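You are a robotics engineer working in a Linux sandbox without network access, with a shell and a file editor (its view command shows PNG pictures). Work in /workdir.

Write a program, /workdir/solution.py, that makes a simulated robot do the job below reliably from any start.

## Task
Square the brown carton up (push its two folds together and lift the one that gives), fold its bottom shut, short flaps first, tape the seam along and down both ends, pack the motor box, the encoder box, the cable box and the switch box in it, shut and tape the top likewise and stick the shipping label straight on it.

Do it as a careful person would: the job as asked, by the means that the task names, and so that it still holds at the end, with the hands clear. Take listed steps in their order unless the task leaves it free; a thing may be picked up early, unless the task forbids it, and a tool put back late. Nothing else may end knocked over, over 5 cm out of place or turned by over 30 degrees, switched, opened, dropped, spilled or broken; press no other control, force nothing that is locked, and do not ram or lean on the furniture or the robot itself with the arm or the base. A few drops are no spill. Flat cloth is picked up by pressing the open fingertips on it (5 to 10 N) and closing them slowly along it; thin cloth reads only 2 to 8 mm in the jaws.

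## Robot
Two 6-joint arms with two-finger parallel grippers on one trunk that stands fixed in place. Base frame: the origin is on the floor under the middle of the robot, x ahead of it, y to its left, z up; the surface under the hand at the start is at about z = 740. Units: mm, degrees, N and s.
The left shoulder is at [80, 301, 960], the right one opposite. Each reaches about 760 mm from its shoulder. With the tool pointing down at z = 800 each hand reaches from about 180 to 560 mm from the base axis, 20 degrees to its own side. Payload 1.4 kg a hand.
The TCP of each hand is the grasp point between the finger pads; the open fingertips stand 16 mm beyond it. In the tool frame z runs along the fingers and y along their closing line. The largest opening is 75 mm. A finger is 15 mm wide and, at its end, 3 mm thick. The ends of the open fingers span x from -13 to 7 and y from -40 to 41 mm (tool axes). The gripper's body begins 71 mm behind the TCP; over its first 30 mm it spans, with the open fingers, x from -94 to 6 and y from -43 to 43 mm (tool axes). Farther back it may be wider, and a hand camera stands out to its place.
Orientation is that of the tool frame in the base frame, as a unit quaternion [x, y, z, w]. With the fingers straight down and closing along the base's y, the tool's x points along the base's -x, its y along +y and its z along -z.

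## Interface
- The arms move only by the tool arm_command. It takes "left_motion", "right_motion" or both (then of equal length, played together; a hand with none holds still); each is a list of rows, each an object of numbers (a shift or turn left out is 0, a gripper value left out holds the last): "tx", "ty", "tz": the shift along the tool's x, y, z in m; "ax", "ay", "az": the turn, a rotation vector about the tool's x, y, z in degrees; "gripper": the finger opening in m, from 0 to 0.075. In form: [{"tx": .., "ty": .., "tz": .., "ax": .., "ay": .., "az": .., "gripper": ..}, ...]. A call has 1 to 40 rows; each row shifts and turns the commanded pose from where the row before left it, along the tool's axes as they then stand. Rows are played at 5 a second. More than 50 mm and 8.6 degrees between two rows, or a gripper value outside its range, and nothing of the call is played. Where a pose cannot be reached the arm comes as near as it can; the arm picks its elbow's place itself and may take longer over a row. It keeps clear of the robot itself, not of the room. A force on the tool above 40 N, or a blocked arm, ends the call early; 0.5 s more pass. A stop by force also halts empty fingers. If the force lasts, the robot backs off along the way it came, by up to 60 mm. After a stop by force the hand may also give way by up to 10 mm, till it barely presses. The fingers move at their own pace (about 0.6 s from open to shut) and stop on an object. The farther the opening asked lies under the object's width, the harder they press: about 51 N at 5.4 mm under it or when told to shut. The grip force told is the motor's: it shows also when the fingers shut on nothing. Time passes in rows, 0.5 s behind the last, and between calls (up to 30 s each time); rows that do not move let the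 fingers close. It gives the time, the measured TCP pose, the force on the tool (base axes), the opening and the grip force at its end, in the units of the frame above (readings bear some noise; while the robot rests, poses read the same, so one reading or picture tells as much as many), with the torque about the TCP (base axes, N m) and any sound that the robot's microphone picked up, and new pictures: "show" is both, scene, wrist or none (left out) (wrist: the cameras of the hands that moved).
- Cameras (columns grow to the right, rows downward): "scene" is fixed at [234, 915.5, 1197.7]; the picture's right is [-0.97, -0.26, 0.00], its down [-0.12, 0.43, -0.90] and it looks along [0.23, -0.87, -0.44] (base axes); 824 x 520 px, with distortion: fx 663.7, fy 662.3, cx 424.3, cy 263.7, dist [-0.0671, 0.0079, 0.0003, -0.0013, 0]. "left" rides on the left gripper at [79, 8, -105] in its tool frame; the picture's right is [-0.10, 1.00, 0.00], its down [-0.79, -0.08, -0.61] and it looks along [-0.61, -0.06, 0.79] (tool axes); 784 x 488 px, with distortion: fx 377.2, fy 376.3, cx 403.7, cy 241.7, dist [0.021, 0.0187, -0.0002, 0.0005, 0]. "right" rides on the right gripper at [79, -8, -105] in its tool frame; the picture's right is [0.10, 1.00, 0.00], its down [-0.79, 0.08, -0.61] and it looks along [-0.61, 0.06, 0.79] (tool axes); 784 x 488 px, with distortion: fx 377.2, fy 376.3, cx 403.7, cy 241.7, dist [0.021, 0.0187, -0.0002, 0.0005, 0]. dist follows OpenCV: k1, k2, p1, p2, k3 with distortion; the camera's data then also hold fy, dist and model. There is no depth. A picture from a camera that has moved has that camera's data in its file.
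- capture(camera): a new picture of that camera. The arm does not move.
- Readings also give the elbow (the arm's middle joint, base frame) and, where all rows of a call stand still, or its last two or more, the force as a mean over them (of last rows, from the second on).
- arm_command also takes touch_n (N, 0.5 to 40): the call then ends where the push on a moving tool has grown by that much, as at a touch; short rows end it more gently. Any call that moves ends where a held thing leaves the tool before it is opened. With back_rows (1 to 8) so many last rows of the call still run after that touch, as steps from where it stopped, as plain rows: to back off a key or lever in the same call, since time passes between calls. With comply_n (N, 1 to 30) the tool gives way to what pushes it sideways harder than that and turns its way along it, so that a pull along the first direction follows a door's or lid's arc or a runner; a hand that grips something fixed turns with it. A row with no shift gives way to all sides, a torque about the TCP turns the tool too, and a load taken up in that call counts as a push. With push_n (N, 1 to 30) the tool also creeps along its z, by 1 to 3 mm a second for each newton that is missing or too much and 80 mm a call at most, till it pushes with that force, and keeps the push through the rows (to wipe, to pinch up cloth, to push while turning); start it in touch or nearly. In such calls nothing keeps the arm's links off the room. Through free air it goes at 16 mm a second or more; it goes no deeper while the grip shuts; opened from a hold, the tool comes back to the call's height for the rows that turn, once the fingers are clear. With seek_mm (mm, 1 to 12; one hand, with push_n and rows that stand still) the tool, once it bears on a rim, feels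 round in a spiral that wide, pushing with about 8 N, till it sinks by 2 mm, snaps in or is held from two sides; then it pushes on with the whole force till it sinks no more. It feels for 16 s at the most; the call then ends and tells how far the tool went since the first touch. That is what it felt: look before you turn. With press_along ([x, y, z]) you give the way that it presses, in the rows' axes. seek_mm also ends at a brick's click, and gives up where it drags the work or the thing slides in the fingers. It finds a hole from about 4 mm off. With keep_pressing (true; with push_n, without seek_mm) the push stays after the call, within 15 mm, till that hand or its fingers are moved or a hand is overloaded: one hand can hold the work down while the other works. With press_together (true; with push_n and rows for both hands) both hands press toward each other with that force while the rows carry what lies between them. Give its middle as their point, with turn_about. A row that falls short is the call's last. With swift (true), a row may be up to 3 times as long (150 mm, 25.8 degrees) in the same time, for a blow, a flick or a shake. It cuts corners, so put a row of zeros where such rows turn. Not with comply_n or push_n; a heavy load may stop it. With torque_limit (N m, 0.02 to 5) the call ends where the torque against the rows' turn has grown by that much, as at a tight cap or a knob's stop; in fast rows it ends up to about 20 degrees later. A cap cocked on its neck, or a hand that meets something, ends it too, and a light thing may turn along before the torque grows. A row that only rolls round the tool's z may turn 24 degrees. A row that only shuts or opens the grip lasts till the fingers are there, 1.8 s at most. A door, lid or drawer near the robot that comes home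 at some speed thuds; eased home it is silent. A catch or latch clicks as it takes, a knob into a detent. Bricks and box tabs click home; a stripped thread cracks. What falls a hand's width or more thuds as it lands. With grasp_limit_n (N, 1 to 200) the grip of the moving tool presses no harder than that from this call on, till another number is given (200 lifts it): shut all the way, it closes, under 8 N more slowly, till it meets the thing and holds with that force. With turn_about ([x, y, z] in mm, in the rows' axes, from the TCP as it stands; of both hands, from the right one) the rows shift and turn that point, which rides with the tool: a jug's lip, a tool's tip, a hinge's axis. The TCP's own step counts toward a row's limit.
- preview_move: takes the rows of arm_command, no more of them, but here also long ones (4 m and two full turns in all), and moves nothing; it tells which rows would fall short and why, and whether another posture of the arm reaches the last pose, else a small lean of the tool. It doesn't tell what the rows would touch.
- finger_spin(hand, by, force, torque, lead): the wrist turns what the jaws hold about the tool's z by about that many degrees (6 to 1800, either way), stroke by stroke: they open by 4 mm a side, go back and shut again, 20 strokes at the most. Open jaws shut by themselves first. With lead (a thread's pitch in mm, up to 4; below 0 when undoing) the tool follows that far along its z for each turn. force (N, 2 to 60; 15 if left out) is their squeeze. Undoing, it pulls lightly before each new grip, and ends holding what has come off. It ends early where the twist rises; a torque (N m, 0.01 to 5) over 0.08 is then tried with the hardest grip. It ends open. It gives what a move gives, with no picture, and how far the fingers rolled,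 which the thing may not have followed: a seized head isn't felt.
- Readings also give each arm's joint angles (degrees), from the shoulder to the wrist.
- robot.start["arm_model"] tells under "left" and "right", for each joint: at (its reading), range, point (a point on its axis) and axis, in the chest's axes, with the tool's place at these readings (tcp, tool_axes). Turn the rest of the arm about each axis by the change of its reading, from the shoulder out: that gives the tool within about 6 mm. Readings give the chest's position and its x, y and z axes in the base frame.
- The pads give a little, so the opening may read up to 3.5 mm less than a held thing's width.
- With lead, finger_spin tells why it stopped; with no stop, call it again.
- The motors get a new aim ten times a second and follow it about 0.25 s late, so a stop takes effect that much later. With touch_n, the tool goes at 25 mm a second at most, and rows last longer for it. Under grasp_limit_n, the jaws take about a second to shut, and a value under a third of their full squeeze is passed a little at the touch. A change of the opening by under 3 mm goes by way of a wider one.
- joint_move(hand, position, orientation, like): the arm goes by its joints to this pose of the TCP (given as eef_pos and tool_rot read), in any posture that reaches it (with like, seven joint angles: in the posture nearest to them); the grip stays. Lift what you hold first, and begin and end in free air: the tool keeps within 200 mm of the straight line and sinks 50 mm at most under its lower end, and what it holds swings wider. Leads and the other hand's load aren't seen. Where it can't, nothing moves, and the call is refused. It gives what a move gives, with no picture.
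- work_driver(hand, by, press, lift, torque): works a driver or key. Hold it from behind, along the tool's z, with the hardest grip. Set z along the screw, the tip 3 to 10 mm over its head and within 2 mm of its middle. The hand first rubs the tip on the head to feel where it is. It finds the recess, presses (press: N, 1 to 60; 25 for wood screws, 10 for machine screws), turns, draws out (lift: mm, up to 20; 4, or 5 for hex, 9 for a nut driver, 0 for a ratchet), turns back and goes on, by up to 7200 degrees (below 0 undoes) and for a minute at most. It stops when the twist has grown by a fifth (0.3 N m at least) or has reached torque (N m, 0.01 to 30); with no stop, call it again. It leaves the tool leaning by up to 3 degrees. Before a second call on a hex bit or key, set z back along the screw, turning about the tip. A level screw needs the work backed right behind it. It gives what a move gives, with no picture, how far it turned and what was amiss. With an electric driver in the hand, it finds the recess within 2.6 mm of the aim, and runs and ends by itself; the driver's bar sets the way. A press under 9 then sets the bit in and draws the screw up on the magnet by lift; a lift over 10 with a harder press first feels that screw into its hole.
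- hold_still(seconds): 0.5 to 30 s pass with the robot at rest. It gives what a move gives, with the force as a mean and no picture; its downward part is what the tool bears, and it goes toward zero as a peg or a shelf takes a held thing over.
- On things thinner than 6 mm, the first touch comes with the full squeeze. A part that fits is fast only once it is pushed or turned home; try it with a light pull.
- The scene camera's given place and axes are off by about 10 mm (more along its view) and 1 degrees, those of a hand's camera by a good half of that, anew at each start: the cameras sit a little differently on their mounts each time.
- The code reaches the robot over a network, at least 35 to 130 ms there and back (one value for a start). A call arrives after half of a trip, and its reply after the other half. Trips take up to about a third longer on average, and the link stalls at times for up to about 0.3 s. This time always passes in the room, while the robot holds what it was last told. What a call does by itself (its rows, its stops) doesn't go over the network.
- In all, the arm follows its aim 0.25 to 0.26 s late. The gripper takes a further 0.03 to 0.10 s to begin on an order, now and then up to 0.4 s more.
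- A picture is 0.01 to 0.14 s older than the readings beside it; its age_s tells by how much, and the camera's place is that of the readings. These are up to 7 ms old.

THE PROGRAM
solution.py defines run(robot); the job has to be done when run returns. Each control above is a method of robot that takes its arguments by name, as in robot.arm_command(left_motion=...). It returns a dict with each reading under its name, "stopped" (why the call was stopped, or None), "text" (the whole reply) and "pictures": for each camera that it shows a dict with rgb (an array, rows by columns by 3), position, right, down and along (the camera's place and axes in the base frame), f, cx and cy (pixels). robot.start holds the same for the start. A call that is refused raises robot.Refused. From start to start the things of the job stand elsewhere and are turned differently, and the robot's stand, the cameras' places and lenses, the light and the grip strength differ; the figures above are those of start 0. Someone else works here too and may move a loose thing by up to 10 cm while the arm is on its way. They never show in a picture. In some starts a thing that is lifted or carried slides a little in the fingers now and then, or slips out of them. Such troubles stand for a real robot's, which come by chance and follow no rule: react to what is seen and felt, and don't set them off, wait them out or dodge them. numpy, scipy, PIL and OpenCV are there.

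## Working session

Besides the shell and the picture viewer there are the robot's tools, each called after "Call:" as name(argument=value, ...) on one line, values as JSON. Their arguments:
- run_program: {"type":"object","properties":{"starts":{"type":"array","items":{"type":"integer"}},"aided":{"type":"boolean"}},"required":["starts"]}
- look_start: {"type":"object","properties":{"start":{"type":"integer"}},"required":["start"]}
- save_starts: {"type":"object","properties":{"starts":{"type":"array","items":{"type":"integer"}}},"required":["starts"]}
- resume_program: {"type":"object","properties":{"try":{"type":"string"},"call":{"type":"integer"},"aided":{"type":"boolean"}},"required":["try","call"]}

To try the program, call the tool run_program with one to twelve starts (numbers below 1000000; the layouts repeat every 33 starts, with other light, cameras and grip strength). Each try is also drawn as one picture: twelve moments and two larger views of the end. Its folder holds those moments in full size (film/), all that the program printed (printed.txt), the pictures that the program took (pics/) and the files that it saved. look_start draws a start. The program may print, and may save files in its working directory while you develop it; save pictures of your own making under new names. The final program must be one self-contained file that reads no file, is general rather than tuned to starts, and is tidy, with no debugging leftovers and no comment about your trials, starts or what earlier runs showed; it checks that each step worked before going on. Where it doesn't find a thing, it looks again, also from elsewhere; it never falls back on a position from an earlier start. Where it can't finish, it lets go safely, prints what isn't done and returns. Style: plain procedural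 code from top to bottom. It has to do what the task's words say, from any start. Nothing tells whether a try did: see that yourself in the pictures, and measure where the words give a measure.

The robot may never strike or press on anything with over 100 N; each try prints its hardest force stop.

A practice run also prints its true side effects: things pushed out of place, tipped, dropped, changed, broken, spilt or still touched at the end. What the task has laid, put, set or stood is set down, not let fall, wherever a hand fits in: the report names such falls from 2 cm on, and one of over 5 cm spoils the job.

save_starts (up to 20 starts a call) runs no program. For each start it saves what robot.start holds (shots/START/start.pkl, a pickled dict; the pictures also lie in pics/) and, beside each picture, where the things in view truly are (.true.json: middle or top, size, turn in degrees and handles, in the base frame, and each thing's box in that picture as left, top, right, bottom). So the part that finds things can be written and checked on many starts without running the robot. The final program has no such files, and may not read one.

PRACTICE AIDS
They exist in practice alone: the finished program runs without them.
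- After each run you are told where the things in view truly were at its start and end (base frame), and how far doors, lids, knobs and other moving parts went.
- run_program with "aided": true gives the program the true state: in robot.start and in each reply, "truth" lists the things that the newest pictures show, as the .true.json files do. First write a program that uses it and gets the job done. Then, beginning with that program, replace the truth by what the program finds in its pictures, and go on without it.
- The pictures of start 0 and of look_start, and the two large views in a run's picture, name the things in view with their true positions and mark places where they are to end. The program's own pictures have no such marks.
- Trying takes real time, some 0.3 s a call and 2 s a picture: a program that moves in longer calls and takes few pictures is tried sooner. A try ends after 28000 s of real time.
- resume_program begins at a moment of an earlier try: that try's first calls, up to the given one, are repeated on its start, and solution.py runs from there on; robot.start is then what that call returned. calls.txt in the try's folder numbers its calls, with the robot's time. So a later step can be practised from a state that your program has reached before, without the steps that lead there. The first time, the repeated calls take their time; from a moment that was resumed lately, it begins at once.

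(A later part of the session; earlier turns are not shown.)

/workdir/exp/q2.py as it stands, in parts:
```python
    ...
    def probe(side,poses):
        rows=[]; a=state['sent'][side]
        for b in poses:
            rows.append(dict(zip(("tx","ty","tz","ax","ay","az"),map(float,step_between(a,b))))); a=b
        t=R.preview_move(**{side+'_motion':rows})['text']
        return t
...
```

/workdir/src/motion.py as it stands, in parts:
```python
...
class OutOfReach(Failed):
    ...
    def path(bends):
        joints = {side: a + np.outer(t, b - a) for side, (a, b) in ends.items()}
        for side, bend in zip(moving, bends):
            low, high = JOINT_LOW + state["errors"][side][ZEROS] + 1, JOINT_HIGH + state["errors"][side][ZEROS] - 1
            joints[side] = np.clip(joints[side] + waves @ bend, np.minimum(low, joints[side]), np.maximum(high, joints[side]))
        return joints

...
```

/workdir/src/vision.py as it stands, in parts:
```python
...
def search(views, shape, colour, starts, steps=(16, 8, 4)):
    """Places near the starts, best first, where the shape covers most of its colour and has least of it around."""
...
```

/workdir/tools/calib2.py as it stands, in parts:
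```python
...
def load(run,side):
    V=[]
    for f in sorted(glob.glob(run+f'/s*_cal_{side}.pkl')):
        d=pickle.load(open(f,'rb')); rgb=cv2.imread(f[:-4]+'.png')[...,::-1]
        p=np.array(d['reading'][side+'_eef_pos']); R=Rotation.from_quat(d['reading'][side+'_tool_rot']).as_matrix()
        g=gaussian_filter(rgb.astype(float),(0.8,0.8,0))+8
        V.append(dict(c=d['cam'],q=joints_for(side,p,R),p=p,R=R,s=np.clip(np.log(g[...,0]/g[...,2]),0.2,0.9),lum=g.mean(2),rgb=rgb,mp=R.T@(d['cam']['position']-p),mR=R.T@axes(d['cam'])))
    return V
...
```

```bash
cd /workdir && cat src/tape.py src/label.py; python3 -c "
import pickle
P=pickle.load(open('runs/093_start23/probe.pkl','rb'))
for p in P[:3]: print(p[:5], p[5][:700]); print()
print(len(P))"
```

```text
# ---------------------------------------------------------------- tape gun
# The gun's own frame has its origin in the middle of the handle, x toward the roller and z up as it lies.

GUN_GRASP = vec(45, 0, -9)
TOOL_IN_GUN = turn(Y, -12) @ np.diag([1.0, -1.0, -1.0])
ROLLER = TOOL_IN_GUN.T @ (vec(235, -33.5, 0) - GUN_GRASP)
GUN_WEIGHT = (4.2 * Z, TOOL_IN_GUN.T @ (vec(110, 5, -3) - GUN_GRASP))
GUN_PARTS = np.array([(x, 0, 0, 18) for x in (-45, -15, 75, 195)] + [(230, -28, z, 18) for z in (-14, 14)]
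                     + [(133 + x, 25.5 + y, 0, 32) for x in (-20, 20) for y in (-20, 20)])
GUN_BALLS = [(*TOOL_IN_GUN.T @ (part[:3] - GUN_GRASP), part[3]) for part in GUN_PARTS]
GUN_BLOCKS, ROLL, HANDLE_WIDTH = ("roll", "handle", "roller"), vec(133, 25.5, 0), 21.8


def over_handle(handle, yaw, height):
    """The pose for shifting the gun; it leans as the gun's first place calls for."""
    return handle + 16 * heading(yaw) + height * Z, leaning(yaw, np.interp(state["gun_at_first"][0][0], (250, 430), (-12, 12)))


def lying_gun_pose(handle, yaw, lift=0.0):
    frame = turn(Z, yaw)
    return handle + (29 + lift) * Z + frame @ GUN_GRASP, frame @ TOOL_IN_GUN


def gun_path(goal, goal_yaw):
    """Places of the gun on its way to another one, turning about its roll."""
    handle, yaw = state["gun"]
    start, end = handle + turn(Z, yaw) @ ROLL, goal + turn(Z, goal_yaw) @ ROLL
    return [(start + t * (end - start) - turn(Z, yaw + t * (goal_yaw - yaw)) @ ROLL, yaw + t * (goal_yaw - yaw)) for t in np.linspace(0, 1, 6)]


def gun_points(handle, yaw):
    return (handle + 29 * Z + GUN_PARTS[:, :3] @ turn(Z, yaw).T)[None]


def gun_is_ready(handle, yaw):
    """Whether the gun, lying so, is out of the carton's way and can be taken up for taping."""
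    roll = handle + turn(Z, yaw) @ ROLL
    return (roll[1] < -325 and gaps_to(state["needed"][1:], gun_points(handle, yaw), GUN_PARTS[:, 3]).min() > 0
            and fits("right", [lying_gun_pose(handle, yaw, lift) for lift in (0, 110, 170)], 60, GUN_BLOCKS, -4))


def gun_parking():
    """A place near the gun's own at which it is ready."""
    handle, yaw = state["gun"]
    roll = handle + turn(Z, yaw) @ ROLL
    options = [(abs(angle - 54) + np.hypot(dx, dy) / 3, angle, dx, dy) for angle in range(42, 71, 4)
               for dx in range(-100, 101, 20) for dy in (0, -15, -30, -50)]
    least = min(room_gaps(gun_points(handle, yaw), GUN_PARTS[:, 3], ("table", *GUN_BLOCKS)).min() - 1, 10)
    for _, angle, dx, dy in sorted(options):
        spot = vec(roll[0] + dx, min(roll[1], -338) + dy, TABLE)
        goal = spot - turn(Z, angle) @ ROLL
        if (is_table(spot - 40 * heading(angle)) and all(gun_is_ready(goal + 8 * way * Y, angle + 3 * way) for way in (-1, 1))
                and all(room_gaps(gun_points(*place), GUN_PARTS[:, 3], ("table", *GUN_BLOCKS)).min() > least
                        and fits("right", [over_handle(*place, height) for height in (26, 130)], 66, GUN_BLOCKS, -4)
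                        for place in gun_path(goal, angle))):
            return goal, angle
    raise Failed("there is no room for the tape gun")


def grasp_gun(hover, near, at_handle):
    swing(right=hover, grips={"right": 64})
    require_still_there(["right"], GUN_RED, "gun red", *state["gun"], "tape gun")
    move(speed=120, right=[near, at_handle])
    state["gun_touched"] = True
    grip(right=0)
    dev_note('gun width', opening("right"))
    state["gun_held"] = abs(opening("right") - HANDLE_WIDTH) < 3
    if not state["gun_held"]:
        grip(right=64)
        raise Failed("the fingers missed the tape gun's handle")


def shift_gun(goal, goal_yaw):
    """Move and turn the gun as it lies on the table."""
    path = gun_path(goal, goal_yaw)
    grasp_gun(*(over_handle(*path[0], height) for height in (130, 45, 26)))
    try:
        state["load"]["right"] = (4.2 * Z, vec(-100, 0, 0))
        move(speed=110, spin=33, right=[over_handle(*place, 34) for place in path] + [over_handle(*path[-1], 28)])
        note_gun(goal, goal_yaw)
    finally:
        state["load"]["right"], state["gun_held"] = None, False
        move(right=(vec(*aim("right")[0][:2], TABLE + 26), aim("right")[1]))
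        grip(right=64)
    move(right=over_handle(*path[-1], 130))


def take_gun():
    grasp_gun(*(lying_gun_pose(*state["gun"], lift) for lift in (110, 20, -2)))
    state["load"]["right"], state["carried"]["right"] = GUN_WEIGHT, GUN_BALLS
    for name in GUN_BLOCKS:
        del state["room"][name]
    move(speed=120, right=lying_gun_pose(*state["gun"], 170))


def holds_gun():
    return state["gun_held"] and opening("right") > HANDLE_WIDTH - 6


def lay_gun_down():
    handle, yaw = state["gun"]
    swing(right=lying_gun_pose(handle, yaw, 170))
    move(speed=120, right=lying_gun_pose(handle, yaw, 16))
    move(speed=40, right=lying_gun_pose(handle, yaw, -1))
    state["load"]["right"], state["carried"]["right"], state["gun_held"] = None, [], False
    move(right=lying_gun_pose(handle, yaw, -2))
    grip(right=60)
    note_gun(handle, yaw)
    move(right=lying_gun_pose(handle, yaw, 110))


def roller_pose(middle, yaw, top, along, height, lean, forward=0.0, down=0.0):
    """The gun upright over the seam, its roller so far along it from the middle and above the top, pushing."""
    t, a = -heading(yaw), np.radians(lean)
    x, y = -np.cos(a) * Z - np.sin(a) * t, np.sin(a) * Z - np.cos(a) * t
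    R = np.column_stack([x, y, cross(x, y)]) @ TOOL_IN_GUN
    spot = middle + along * t + (top + height - TABLE) * Z + 0.7 * max(down, 0) * heading(yaw + 90)
    return pressing("right", at(spot, R, ROLLER), forward * t - down * Z, ROLLER)


def lay_tape(middle, yaw, top):
    """Roll one strip up the right wall, along the seam and down the left wall, while the left hand holds the flaps.

    Returns the stretches on which no tape was heard to run off the roll."""
    (u, v), bare = axes_of(yaw), []

    def roll(*points, speed=50, stretch=None):
        state["heard"] = ""
        move(speed=speed, right=[roller_pose(middle, yaw, top, *point) for point in points])
        if stretch and "rip" not in state["heard"]:
            bare.append(stretch)
        spot = tip("right", ROLLER)
        dev_roll(points[-1], middle, yaw, top)
        return (middle - spot) @ u, spot[2] - top

    def steady(push=0.0, lift=0.0, aside=0.0):
        spot = middle + (top + 2 + lift - TABLE) * Z - 30 * u + (28 + aside) * v
        return pressing("left", at(spot, leaning(-90, 55, -42)), -push * (Z + 0.2 * u))

    swing(right=roller_pose(middle, yaw, top, -185, 40, 0))
    _, height = roll((-170, -62, 0), speed=130)
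    wall, _ = roll((-136, -124 - height, 0, 7), speed=60)
    _, height = roll((wall, -30, 0, 7, -0.5))
    roll((wall, -39 - height, 0, 7, -0.5), stretch="the right end")
    dev('tape_up')
    along, _ = roll((wall - 6, -5, 0), (wall - 6, 22, 2), (wall + 11, 24, 4), speed=80)
    roll((2 * (wall + 9) - along, 12, 4, 0, 8))
    dev('tape_over')
    roll((-10, 12, 10, 0, 8), speed=60, stretch="the right half of the seam")
    dev('tape_half')
    off = far_flap_pose(middle, yaw, top, 90, gap=2)
    move(speed=100, left=[off, shifted(off, 20 * Z - 20 * u)])
    move(left=steady(lift=30, aside=75), grips={"left": 0})
    along, _ = roll((40, 12, 25, 0, 8), (95, 12, 38, 0, 8), speed=70, stretch="the left half of the seam")
    move(left=steady(lift=18))
    move(speed=60, left=steady(20))
    roll((95 + wall + 245 - along, 12, 42, 0, 8))
    dev('tape_edge')
    _, height = roll((wall + 247, 14, 44), (wall + 259, 22, 46), (wall + 280, 18, 48), (wall + 280, -14, 50), speed=80)
    roll((wall + 270, -30 - height, 50, -7))
    dev('tape_wall')
    roll((wall + 270, -64, 46, -7), stretch="the left end")
    dev('tape_end')
    roll((wall + 272, -58, 46), (165, -54, 40), (195, -42, 32), (230, -22, 22), speed=100)
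    dev('tape_cut')
    move(left=[steady(), steady(lift=40, aside=40)])
    return bare


# ---------------------------------------------------------------- label

LABEL_LENGTH, LABEL_BITE = 114.0, 15.0
LABEL_ON_CARTON = [block((-57, 57), (-38, 38), (UPRIGHT_TOP - 2 - TABLE,))]
PINCH = vec(-3, 0, 15)


def pinch_off_line(point, azimuth):
    """How far the right fingertips stand to the left of a level line, and by how much they are turned from it."""
    return vec((tip("right", PINCH) - point) @ heading(azimuth + 90), wrap(bearing(measured("right")[1][:, 2]) - azimuth))


def take_label():
    """Pinch the end that stands out from the feeder and peel the label off; notes how it sits in the fingers."""
    rest("left")
    find_label(state["label"][0])
    middle, yaw = state["label"]
    bite = middle + (LABEL_BITE - LABEL_LENGTH / 2) * heading(yaw + 90) + 73 * Z

    def poses(skew, tilt):
        return [at(bite - back * heading(yaw + 90 + skew) + lift * Z, leaning(yaw + 90 + skew, tilt, 90), PINCH)
                for back, lift in ((50, 60), (35, 2), (0, 0), (15, 12), (30, 42), (50, 100))]

    grasps = [(skew, tilt) for gap in (8, 0) for skew in (0, -12, 12, -24, 24) for tilt in (66, 60, 54)
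              if fits("right", poses(skew, tilt), 34, ("feeder",), gap)]
    require(grasps, "the label is out of reach")
    above, before, pinching, *peeling = poses(*grasps[0])
    swing(right=above, grips={"right": 34})
    move(speed=80, right=before)
    move(speed=40, right=pinching)
    grip(2, right=0)
    state["label_in_hand"] = pinch_off_line(middle, yaw + 90)
    dev_note('label in hand', grasps[0], *state["label_in_hand"])
    move(speed=45, right=peeling)
    view = snapshot("right")
    require(coverage([view], LABEL_ON_FEEDER, (*middle[:2], yaw), "white") < 0.5, "the label stayed on the feeder")
    state["carried"]["right"] = [(-3, 0, z, 30) for z in (45, 85)]


def dab(spot, yaw, lift=0.0, push=0.0):
    return pressing("left", at(spot + lift * Z, leaning(yaw, 30, -90), PINCH), -push * Z)


def lay_label():
    """Lay the label's free end on the near flap, hold it there and let go of the other end."""
    (middle, yaw), (u, v) = state["carton"], axes_of(state["carton"][1])
    place = middle - 42 * v
    free_end = place + (UPRIGHT_TOP - 2 - TABLE) * Z - (LABEL_LENGTH / 2 - 11) * u
    aside, skew = state["label_in_hand"]

    def held(slope, lift=0.0, back=0.0, tilt=66):
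        reach = (LABEL_LENGTH - LABEL_BITE) * (np.cos(np.radians(slope)) * u + np.sin(np.radians(slope)) * Z)
        return at(free_end + reach + lift * Z + back * u - aside * v, leaning(yaw + 180 + skew, tilt, 90), PINCH)

    swing(right=held(38, 45), left=dab(free_end - 30 * u, yaw, 80), grips={"left": 0})
    move(speed=50, right=held(38, 15))
    dev_note('label hover', *pinch_off_line(place, yaw + 180))
    aside, skew = 2 * state["label_in_hand"] - pinch_off_line(place, yaw + 180)
    move(speed=50, right=[held(38), held(28), held(18), held(9)])
    dev_note('label laid', *pinch_off_line(place, yaw + 180))
    move(speed=60, left=[dab(free_end + along * u, yaw, *how) for along in (12, 40) for how in ((14,), (0, 8), (0, 8), (14,))][:-1])
    state["carried"]["right"], state["label"] = [], (place, yaw)
    grip(2, right=10)
    move(speed=60, right=[held(9, 0, 25), held(9, 25, 55, 60), held(9, 70, 95, 45)])
    dev('label_free')
    move(speed=110, left=dab(free_end + 40 * u, yaw, 30))


def press_label():
    """Press the label down all over, and see that it lies straight."""
    (middle, yaw), (u, v) = state["label"], axes_of(state["label"][1])
    spots = [middle + (UPRIGHT_TOP - 2 - TABLE) * Z + along * u + (k % 3 - 1) * 23 * v for k, along in enumerate(range(-49, 50, 7))]
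    swing(left=dab(spots[0], yaw, 30), grips={"left": 0})
    move(speed=110, left=[dab(spot, yaw, *how) for spot in spots for how in ((16,), (0, 8), (0, 8), (0, 8), (16,))] + [dab(spots[-1], yaw, 70)])
    place = locate(find_carton(state["stage"]), LABEL_ON_CARTON, "white", around(middle, yaw, 60, 30), 0.35)
    dev_label(place)
    require(place is not None, "the label is not to be seen on the carton")
    state["label"] = on_table(place)
    require(abs(wrap(place[2] - state["carton"][1], 90)) < 10, "the label does not lie straight")
(250, 766, 0, 0, 0) left hand would fall short: row 35, 36, 37, 38, 39, 40 (row 35: the arm would meet the robot's body; short by 4.0 mm and 0.0 degrees; no clear posture reaches the last pose from here; it does with the tool turned by [0.0, 15.0, 0.0] degrees about the base axes)

(250, 766, 0, 15, 0) left hand would fall short: row 20, 21, 22, 23, 24, 25, 26, 27, 28, 29, 30, 31, 32, 33, 34, 35, 36, 37, 38, 39, 40 (row 20: the arm would meet the robot's body; short by 8.0 mm and 0.0 degrees; no clear posture reaches the last pose from here; it does with the tool turned by [0.0, 30.0, 0.0] degrees about the base axes)

(250, 766, 0, 28, 0) left hand would fall short: row 17, 18, 19, 20, 21, 22, 23, 24, 25, 26, 27, 28, 29, 30, 31, 32, 33, 34, 35, 36, 37, 38, 39, 40 (row 17: the arm would meet the robot's body; short by 8.0 mm and 0.0 degrees; no clear posture reaches the last pose from here)

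56
```

```bash
cd /workdir && cat exp/q2.py; python3 - <<'E'
import pickle,re,sys
import numpy as np
sys.path.insert(0,'.')
src=open('src/motion.py').read()
g={}
exec(src,g)
st=g['state']; st.update(errors={s:np.zeros(16) for s in g['SIDES']},carried={s:[] for s in g['SIDES']},room={})
P=pickle.load(open('runs/093_start23/probe.pkl','rb'))
for y,z,az,tilt,roll,t in P:
    m=re.search(r'row (\d+): ([^;]*); short by ([\d.]+) mm',t)
    if m:
        row=int(m.group(1)); x=400-6*(row-1); sh=float(m.group(3))
        pose=(np.array([x,y,z],float),g['leaning'](az,tilt,roll))
        q=g['joints_for']('left',*pose)
        pts,r=g['body']('left',q[None],np.array([75.]))
        blocks=[g['FIXTURES']['platform']]
        d=pts[0]; 
        gaps=np.array([g['gaps_to'](blocks,d[k][None,None],r[k])[0,0] for k in range(len(d))])
        k=gaps.argmin()
        print(y,z,az,tilt,roll,'x',x,'short',sh,m.group(2)[:40],'gap',round(gaps[k],1),'ball',k,np.round(d[k]),r[k],'margin',round(g['margin']('left',*pose),1))
    else: print(y,z,az,tilt,roll,t[:80])
E
```

```text
import re
def run(robot):
    begin(robot); R=state['robot'].r; out=[]
    def probe(side,poses):
        rows=[]; a=state['sent'][side]
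        for b in poses:
            rows.append(dict(zip(("tx","ty","tz","ax","ay","az"),map(float,step_between(a,b))))); a=b
        t=R.preview_move(**{side+'_motion':rows})['text']
        return t
    first=True
    for y in (250,100):
      for z in (766,820,880):
        for az,tilt,roll in ((0,0,0),(0,15,0),(0,28,0),(0,45,0),(-45,28,0),(-90,28,0),(45,28,0),(90,28,0),(0,28,90),(0,28,-90),(0,45,90),(0,-14,0),(0,-26,0),(90,0,0)):
            if y==100 and z!=766: continue
            poses=[(vec(x,y,z),leaning(az,tilt,roll)) for x in range(400,160,-6)]
            t=probe('left',poses)
            if first: log(t); first=False
            out.append((y,z,az,tilt,roll,t))
    pickle.dump(out,open('probe.pkl','wb'))
250 766 0 0 0 x 196 short 4.0 the arm would meet the robot's body gap -40.0 ball 30 [112. 250. 878.] 28.0 margin 20.4
250 766 0 15 0 x 286 short 8.0 the arm would meet the robot's body gap -8.1 ball 30 [176. 250. 852.] 28.0 margin 26.4
250 766 0 28 0 x 304 short 8.0 the arm would meet the robot's body gap -6.7 ball 30 [177. 250. 825.] 28.0 margin 17.7
250 766 0 45 0 x 316 short 5.0 the arm would meet the robot's body gap -6.6 ball 30 [177. 250. 786.] 28.0 margin 4.8
250 766 -45 28 0 x 262 short 5.0 the arm would meet the robot's body gap -11.6 ball 30 [172. 340. 825.] 28.0 margin 11.2
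250 766 -90 28 0 x 220 short 8.0 the arm would meet the robot's body gap 3.5 ball 13 [175. 270. 816.] 15.0 margin 13.9
250 766 45 28 0 x 274 short 7.0 the arm would meet the robot's body gap 0.4 ball 30 [184. 160. 825.] 28.0 margin 20.4
250 766 90 28 0 x 238 short 7.0 joint 6 at its end (1 is at the shoulder gap 21.5 ball 12 [193. 230. 816.] 15.0 margin -1.6
250 766 0 28 90 x 244 short 8.0 the arm would meet the robot's body gap -13.5 ball 28 [174. 206. 898.] 33.0 margin 2.7
250 766 0 28 -90 x 268 short 5.0 joint 3 at its end (1 is at the shoulder gap 7.9 ball 45 [190. 294. 913.] 33.0 margin -1.7
250 766 0 45 90 x 286 short 8.0 the arm would meet the robot's body gap -28.7 ball 29 [159. 206. 893.] 33.0 margin -0.9
250 766 0 -14 0 every row is in reach
250 766 0 -26 0 every row is in reach
250 766 90 0 0 x 220 short 8.0 the arm would meet the robot's body gap 3.5 ball 12 [174. 256. 820.] 15.0 margin 14.4
250 820 0 0 0 x 214 short 4.0 the arm would meet the robot's body gap 14.0 ball 30 [130. 250. 932.] 28.0 margin 29.1
250 820 0 15 0 x 220 short 9.0 the arm would meet the robot's body gap -11.6 ball 30 [110. 250. 906.] 28.0 margin 18.5
250 820 0 28 0 x 244 short 5.0 the arm would meet the robot's body gap -38.5 ball 30 [117. 250. 879.] 28.0 margin 11.9
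250 820 0 45 0 x 316 short 7.0 the arm would meet the robot's body gap -6.6 ball 30 [177. 250. 840.] 28.0 margin 8.6
250 820 -45 28 0 x 214 short 8.0 the arm would meet the robot's body gap -38.5 ball 30 [124. 340. 879.] 28.0 margin 8.8
250 820 -90 28 0 x 220 short 3.0 the arm would meet the robot's body gap 3.5 ball 13 [174. 270. 870.] 15.0 margin 19.9
250 820 45 28 0 x 214 short 8.0 the arm would meet the robot's body gap -38.5 ball 30 [124. 160. 879.] 28.0 margin 16.4
250 820 90 28 0 x 238 short 7.0 joint 6 at its end (1 is at the shoulder gap 21.5 ball 12 [192. 230. 870.] 15.0 margin -1.6
250 820 0 28 90 x 244 short 8.0 the arm would meet the robot's body gap 2.8 ball 18 [180. 240. 883.] 21.0 margin 8.2
250 820 0 28 -90 x 244 short 8.0 the arm would meet the robot's body gap 2.8 ball 20 [180. 260. 883.] 21.0 margin 0.8
250 820 0 45 90 x 262 short 7.0 joint 3 at its end (1 is at the shoulder gap -7.2 ball 27 [177. 206. 905.] 33.0 margin -2.0
250 820 0 -14 0 x 178 short 7.0 the arm would meet the robot's body gap 14.4 ball 0 [180. 287. 813.] 10.0 margin 31.8
250 820 0 -26 0 x 172 short 5.0 the arm would meet the robot's body gap 7.0 ball 0 [173. 288. 813.] 10.0 margin 36.7
250 820 90 0 0 x 214 short 7.0 the arm would meet the robot's body gap -2.5 ball 14 [169. 286. 874.] 15.0 margin 19.0
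250 880 0 0 0 x 202 short 4.0 the arm would meet the robot's body gap 38.0 ball 2 [205. 290. 892.] 11.0 margin 34.3
250 880 0 15 0 x 238 short 7.0 the arm would meet the robot's body gap 48.4 ball 30 [128. 250. 966.] 28.0 margin 31.5
250 880 0 28 0 x 262 short 4.0 the arm would meet the robot's body gap 21.5 ball 30 [135. 250. 939.] 28.0 margin 25.0
250 880 0 45 0 x 250 short 4.0 the arm would meet the robot's body gap -18.2 ball 30 [111. 250. 900.] 28.0 margin 10.7
250 880 -45 28 0 x 196 short 6.0 the arm would meet the robot's body gap -1.5 ball 3 [165. 223. 892.] 11.0 margin 18.8
250 880 -90 28 0 x 178 short 7.0 the arm would meet the robot's body gap -23.4 ball 1 [140. 244. 877.] 10.0 margin 23.7
250 880 45 28 0 x 178 short 8.0 the arm would meet the robot's body gap -10.0 ball 0 [156. 281. 877.] 10.0 margin 23.9
250 880 90 28 0 x 238 short 7.0 joint 6 at its end (1 is at the shoulder gap 30.4 ball 6 [194. 239. 910.] 13.0 margin -1.6
250 880 0 28 90 x 196 short 5.0 the arm would meet the robot's body gap -15.2 ball 7 [143. 246. 888.] 13.0 margin 16.1
250 880 0 28 -90 x 202 short 9.0 the arm would meet the robot's body gap -15.2 ball 6 [149. 254. 888.] 13.0 margin 10.9
250 880 0 45 90 x 202 short 6.0 the arm would meet the robot's body gap -20.8 ball 11 [147. 204. 873.] 12.0 margin 9.0
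250 880 0 -14 0 x 166 short 7.0 the arm would meet the robot's body gap 2.4 ball 0 [168. 288. 873.] 10.0 margin 26.5
250 880 0 -26 0 x 400 short 48.0 joint 4 at its end (1 is at the shoulder gap 110.3 ball 33 [ 188.  286. 1035.] 38.0 margin -6.6
250 880 90 0 0 x 184 short 8.0 the arm would meet the robot's body gap -19.5 ball 0 [147. 254. 874.] 10.0 margin 24.6
100 766 0 0 0 x 166 short 5.0 the arm would meet the robot's body gap -40.0 ball 30 [ 82. 100. 878.] 28.0 margin 35.3
100 766 0 15 0 x 286 short 8.0 the arm would meet the robot's body gap -8.1 ball 30 [176. 100. 852.] 28.0 margin 44.7
100 766 0 28 0 x 304 short 8.0 the arm would meet the robot's body gap -6.7 ball 30 [177. 100. 825.] 28.0 margin 37.5
100 766 0 45 0 x 316 short 5.0 the arm would meet the robot's body gap -6.6 ball 30 [177. 100. 786.] 28.0 margin 27.4
100 766 -45 28 0 x 262 short 5.0 the arm would meet the robot's body gap -11.6 ball 30 [172. 190. 825.] 28.0 margin 25.4
100 766 -90 28 0 x 220 short 8.0 the arm would meet the robot's body gap 3.5 ball 13 [174. 120. 816.] 15.0 margin 23.3
100 766 45 28 0 x 274 short 7.0 the arm would meet the robot's body gap 0.4 ball 30 [184.  10. 825.] 28.0 margin 21.5
100 766 90 28 0 x 400 short 25.0 joint 6 at its end (1 is at the shoulder gap 118.1 ball 33 [ 158.  231. 1046.] 38.0 margin -10.6
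100 766 0 28 90 x 244 short 7.0 the arm would meet the robot's body gap -13.5 ball 28 [174.  56. 898.] 33.0 margin 34.6
100 766 0 28 -90 x 382 short 8.0 joint 6 at its end (1 is at the shoulder gap 108.6 ball 44 [291. 152. 947.] 38.0 margin -1.5
100 766 0 45 90 x 286 short 8.0 the arm would meet the robot's body gap -28.7 ball 29 [159.  56. 893.] 33.0 margin 31.5
100 766 0 -14 0 every row is in reach
100 766 0 -26 0 every row is in reach
100 766 90 0 0 x 340 short 7.0 joint 6 at its end (1 is at the shoulder gap 123.5 ball 12 [295. 106. 820.] 15.0 margin -1.1
```

```bash
cd /workdir && grep -n "STEP 10" -A 45 runs/092_start6/log.txt | cut -c1-230 | head -70; cat /tmp/t6.py; cat tools/dry.py | head -80
```

```text
342:STEP 10 packing the encoder box | call 216 t=420.9 rt=719 cpu=31
343-#217 t=423.1 look_from L[ 309.7  230.9 1062.5] e[-1.8  1.   3.6] F[ 0.1 -1.8  0. ] w74.6 R[ 306.9 -193.2 1056.3] e[-3.6 -2.3 -0.3] F[ 0.5 -0.3 -0.3] w75.0 
344-snap s068_findcarton_left call 218
345-snap s069_findcarton_right call 219
346-   FIT card [415.2  20.6 -90.5] sd [0.4 0.6 0.3] share 0.81 views 2
347-   CARTON open at the top [415.2  20.6] -90.5 err u 0.8 v 2.2 yaw 0.5
348-   TRUE c[500.0, 23.0, 792.0] yaw-91.0 tilt90 babo=90 bato=0 frto=0 lebo=90 leto=1 lewa=88 ribo=90 rito=1
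349-#220 t=426.1 pack R[ 288.2 -330.5 1041.3] e[-1.8 -0.5  1.3] F[2.2 0.5 2.1] w75.0 
350-#221 t=429.6 look_from_above L[589.5 401.3 859.2] e[-1.1  0.9  4.4] F[3.  0.2 0.3] w74.6 
351-snap s070_lookfromabove_left call 222
352-   FIT orange [644.7 415.1 152.6] sd [0.9 0.5 0.9] share 0.98 views 1
353-   BOX cable box [644.7 415.1] 153 true ([651.0, 413.0, 754.0], -29.0, 0)
354-#223 t=431.4 drag_box L[649.1 420.3 823.6] e[1.5 0.8 6.3] F[-1.7 -0.4 -0.1] w0.0 
355-#224 t=433.9 drag_box L[645.4 418.2 777.3] e[39.5  7.2 42.8] F[2.9 1.4 4.5] w0.0 
356-#225 t=438.1 drag_box L[440.2 297.4 780.8] e[21.7  7.7 14.4] F[3.7 1.  5.3] w0.0 
357-#226 t=439.5 drag_box L[455.9 299.5 818.3] e[-1.6  1.4 -0.4] F[-0.7 -0.2 -1.9] w0.0 
358-   BOX cable box [445.8 292.3] 153 true ([439.0, 292.0, 754.0], -41.0, 0)
359-#227 t=440.9 look_from L[374.5 289.1 931.1] e[-0.5  2.1  0.3] F[2.1 0.2 0.1] w75.0 
360-snap s071_findbox_left call 228
361-   FIT orange [439.6 292.4 -41.6] sd [0.6 0.5 1. ] share 1.00 views 1
362-   BOX cable box [439.6 292.4] -42 true ([439.0, 292.0, 754.0], -41.0, 0)
363-#229 t=444.0 look_from_above L[678.9 380.4 837.8] e[-1.2  0.5  4.2] F[ 0.8 -0.1  1.9] w75.0 
364-snap s072_lookfromabove_left call 230
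365-   FIT green [753.6 403.3 255.8] sd [1.3 1.5 4.1] share 0.36 views 1
366-#231 t=446.8 look_from L[625.3 372.1 888.6] e[-1.   2.4  3.1] F[-8.9 -0.8 -0.6] w75.0 
367-snap s073_findbox_left call 232
368-   FIT green [760.8 401.6  28.5] sd [1.2 0.6 1.4] share 0.82 views 1
369-   BOX encoder box [760.8 401.6] 29 true ([765.0, 400.0, 757.0], 33.0, 0)
370-#233 t=449.3 drag_box L[755.9 400.9 819.6] e[-4.1  1.6  0.1] F[-4.4 -0.4  1.9] w0.0 
371-#234 t=452.3 drag_box L[756.4 401.3 775.7] e[42.9  8.5 71.9] F[-0.6  0.1  5.8] w0.0 
372-#235 t=456.4 drag_box L[488.2 328.1 754.6] e[-0.8  3.8 -1.7] F[ 5.3  0.3 -1.9] w0.0 
373-#236 t=458.0 drag_box L[538.7 333.5 821.2] e[-4.3  1.  -4. ] F[-0.3  0.7 -0.2] w0.0 
374-   BOX encoder box [534.5 333.3] 29 true ([764.0, 400.0, 757.0], 33.0, 0)
375-#237 t=460.0 look_from L[462.7 323.7 929.4] e[-1.7  2.1 -1.4] F[-2.7  0.7 -2.5] w75.0 
376-snap s074_findbox_left call 238
377-   FIT green [743.8 406.5 124.8] sd [3.5 1.7 6.8] share 0.75 views 1
378-   FIT green [758.7 403.6  39.3] sd [2.8 1.8 6.1] share 0.65 views 1
379-   FIT green [745.1 402.   72.8] sd [ 4.8  2.1 16.2] share 0.59 views 1
380-   BOX encoder box [758.7 403.6] 39 true ([764.0, 400.0, 757.0], 33.0, 0)
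381-#239 t=463.0 look_from_above L[675.  386.9 840.9] e[ 1.2 -0.2  5.6] F[ 0.8 -0.2  0.6] w75.0 
382-snap s075_lookfromabove_left call 240
383-   FIT green [753.5 406.3  86.3] sd [1.3 0.6 2.7] share 0.38 views 1
384-#241 t=465.6 look_from L[618.2 376.2 890.5] e[-0.9  0.1  4.9] F[1.1 0.6 0.8] w75.0 
385-snap s076_findbox_left call 242
386-   FIT green [761. 402.  29.] sd [1.2 0.7 1.5] share 0.82 views 1
387-   BOX encoder box [761. 402.] 29 true ([764.0, 400.0, 757.0], 33.0, 0)
import sys
Ls=sys.argv[1:]; sys.argv=sys.argv[:1]
s=open('/workdir/tools/dry.py').read()
s=s.replace("EV.append(f'{n[0]}~{g[:2]}')","EV.append(f'{n[0]}~{g[:2]}r{a[0]}d{np.hypot(*(state[\"room\"][n][0]-SHOULDER[\"left\"])[:2]):.0f}')")
sys.argv+=Ls
exec(s)
"""dry run of the whole job with a fake robot and perfect perception: dry.py layout... """
import sys,pickle,numpy as np,os,json,glob,time
os.chdir('/tmp')
src=''.join(l for f in 'motion vision find carton tape boxes label job'.split() for l in open(f'/workdir/src/{f}.py') if not __import__('re').match(r'\s*dev(_[a-z]+)?\(',l))
G=globals(); exec(src,G); np.set_printoptions(precision=0,suppress=True)
class Fake:
    Refused=KeyError
    def __init__(s):
        s.start=pickle.load(open('/workdir/shots/4/start.pkl','rb')); s.r=dict(s.start); s.t=0
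        s.P={d:(np.array(s.r[d+'_eef_pos']),Rotation.from_quat(s.r[d+'_tool_rot']).as_matrix()) for d in SIDES}
    def out(s):
        for d in SIDES:
            p,R=s.P[d]; q=joints_for(d,p,R); sg=SIGN[d]
            s.r.update({d+'_eef_pos':list(p),d+'_tool_rot':list(Rotation.from_matrix(R).as_quat()),d+'_joint angles':[-sg*q[0],q[1],0,q[2],q[3],90+sg*q[4],-sg*q[5]]})
        s.r.update(time=round(s.t,1),stopped=None,text='',heard='rip'); return dict(s.r)
    def arm_command(s,**k):
        n=0
        for d in SIDES:
            for r in k.get(d+'_motion',[]):
                p,R=s.P[d]; t=np.array([r['tx'],r['ty'],r['tz']])*1000; a=np.array([r['ax'],r['ay'],r['az']])
                if np.linalg.norm(t)>50 or np.linalg.norm(a)>8.6: print('ROW TOO LONG',d,t,a,p)
                s.P[d]=(p+R@t,R@from_rotvec(a))
                if 'gripper' in r: s.r[d+'_gripper_width']=r['gripper']*1000
            n=max(n,len(k.get(d+'_motion',[])))
        s.t+=n*0.2+0.6; return s.out()
    def joint_move(s,**k): return s.out()
    def hold_still(s,seconds): s.t+=seconds; return s.out()
BOARD=pickle.load(open('/tmp/board.pkl','rb'))
GUNS={17:(240,-400,10),1:(285,-430,10),3:(240,-345,10),25:(245,-335,10),31:(262,-433,10),28:(255,-484,10),11:(305,-339,10),13:(355,-489,10),32:(305,-389,10),20:(400,-484,10),22:(426,-432,10),30:(415,-467,10),21:(309,-346,10),19:(283,-410,10),18:(326,-419,10),0:(349,-349,14),4:(305,-389,10),6:(456,-343,7),8:(305,-439,10),10:(312,-291,13),23:(342,-458,13),27:(312,-416,5)}
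_require=require
def require(c,t):
    if any(k in t for k in('reach','path','room')): _require(c,t)
def survey():
    T={}
    for f in glob.glob(f'/workdir/shots/{L}/**/*.true.json',recursive=True):
        for t in json.load(open(f))['things']: T[t['name']]=t
    P=lambda n:(vec(*T[n].get('centre',T[n].get('top'))[:2],TABLE),T[n]['yaw'])
    state.update(size=dict(BOX_SIZE),packed=[],room={})
    c,yaw=P('brown carton') if 'brown carton' in T else (vec(350,25,TABLE),-90); m=c+85*heading(yaw); note_carton('flat',m,yaw)
    for n in BOX_SIZE: note_box(n,*P(n))
    note_label(*P('shipping label')); l=state['label'][0]
    g=GUNS.get(L,(l[0]-330,min(l[1]-35,m[1]-345),10)); note_gun(vec(g[0],g[1],TABLE),g[2])
    b=BOARD[L]; foot,by=(vec(b[0],b[1],TABLE)-96.5*heading(b[2]+90),b[2]) if L not in(6,14,15,16,17,21) else (vec(575 if L==17 else m[0]+290,m[1],TABLE),-90)
    for k in range(6): front=44*k*np.tan(BOARD_LEAN); state['room']['board',k]=(foot+(193+front)/2*heading(by+90),by,210,(193-front)/2,TABLE+44*(k+1))
    if 'white dish' in T: d=P('white dish')[0]; state['room'].update(dish=(d,0,60,60,TABLE+22),ball=(d,0,33,33,TABLE+70))
    state['table']=(GRID[:,0]>min(m[0]-180,min(P(n)[0][0] for n in BOX_SIZE)-60))&(abs(GRID[:,1]-m[1])<620)
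def snapshot(side): state['robot'].t+=0.1; PICS[0]+=1; return None
def find_carton(*stages,sides=SIDES): carton_views(sides); note_carton(stages[0],*state['carton'],seen=True)
def find(what,side,targets,distance,place_in):
    t=targets[0]; look_from(**{side:view_pose(side,t,distance,bearing(t-SHOULDER[side]),62)})
    m,y=state['gun'] if what=='tape gun' else state['label'] if what=='label' else state['room'][what][:2]; return vec(*m[:2],y)
def locate(views,shape,colour,starts,*a): return np.mean(starts,0)
def coverage(*a): return 0
def require_still_there(*a): pass
def grasp_gun(hover,near,at_handle): swing(right=hover,grips={'right':64}); move(right=[near,at_handle]); grip(right=21); state['gun_touched']=True
def flaps_stand(*a): return False
def apart(*a): return 390
class Heard(str):
    def __contains__(s,x): return True
def holds_box(): return state['box'] is not None
_sb,_db,_sg,_play,_fp=set_box_down,drag_box,shift_gun,play,free_path
def set_box_down(n,m,*a): EV.append(f'{n[0]}>{m[:2]}'); _sb(n,m,*a)
def drag_box(n,g,*a): EV.append(f'{n[0]}~{g[:2]}'); _db(n,g,*a)
def shift_gun(g,y): EV.append(f'G{g[:2]}{y}'); _sg(g,y)
def caller():
    fr=sys._getframe(2)
    while fr.f_code.co_name in('play','move','swing','grip','rest','look_from'): fr=fr.f_back
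    return fr.f_code.co_name
def play(paths,*a,**k):
    for side,path in paths.items():
        m=min(margin(side,*p) for p in path)
        if m<-1: LOW[caller()+side[0].upper()]=min(LOW.get(caller()+side[0].upper(),0),round(m))
    return _play(paths,*a,**k)
def free_path(ends,widths,moving):
    t=time.process_time(); j=_fp(ends,widths,moving); g=gaps_along(j,widths,moving); t=time.process_time()-t
    N=['arms']+[s[0]+':'+str(n) for s in moving for n in {**FIXTURES,**state['room']}]
    gm=np.where([n[2:]=='carton' for n in N],99,g.min(0))
    if gm.min()<3 or t>4: LOW['plan '+caller()]=f'{gm.min():.0f} {N[gm.argmin()]} {t:.0f}s'
    return j
JOB[0]=('s',survey)
```

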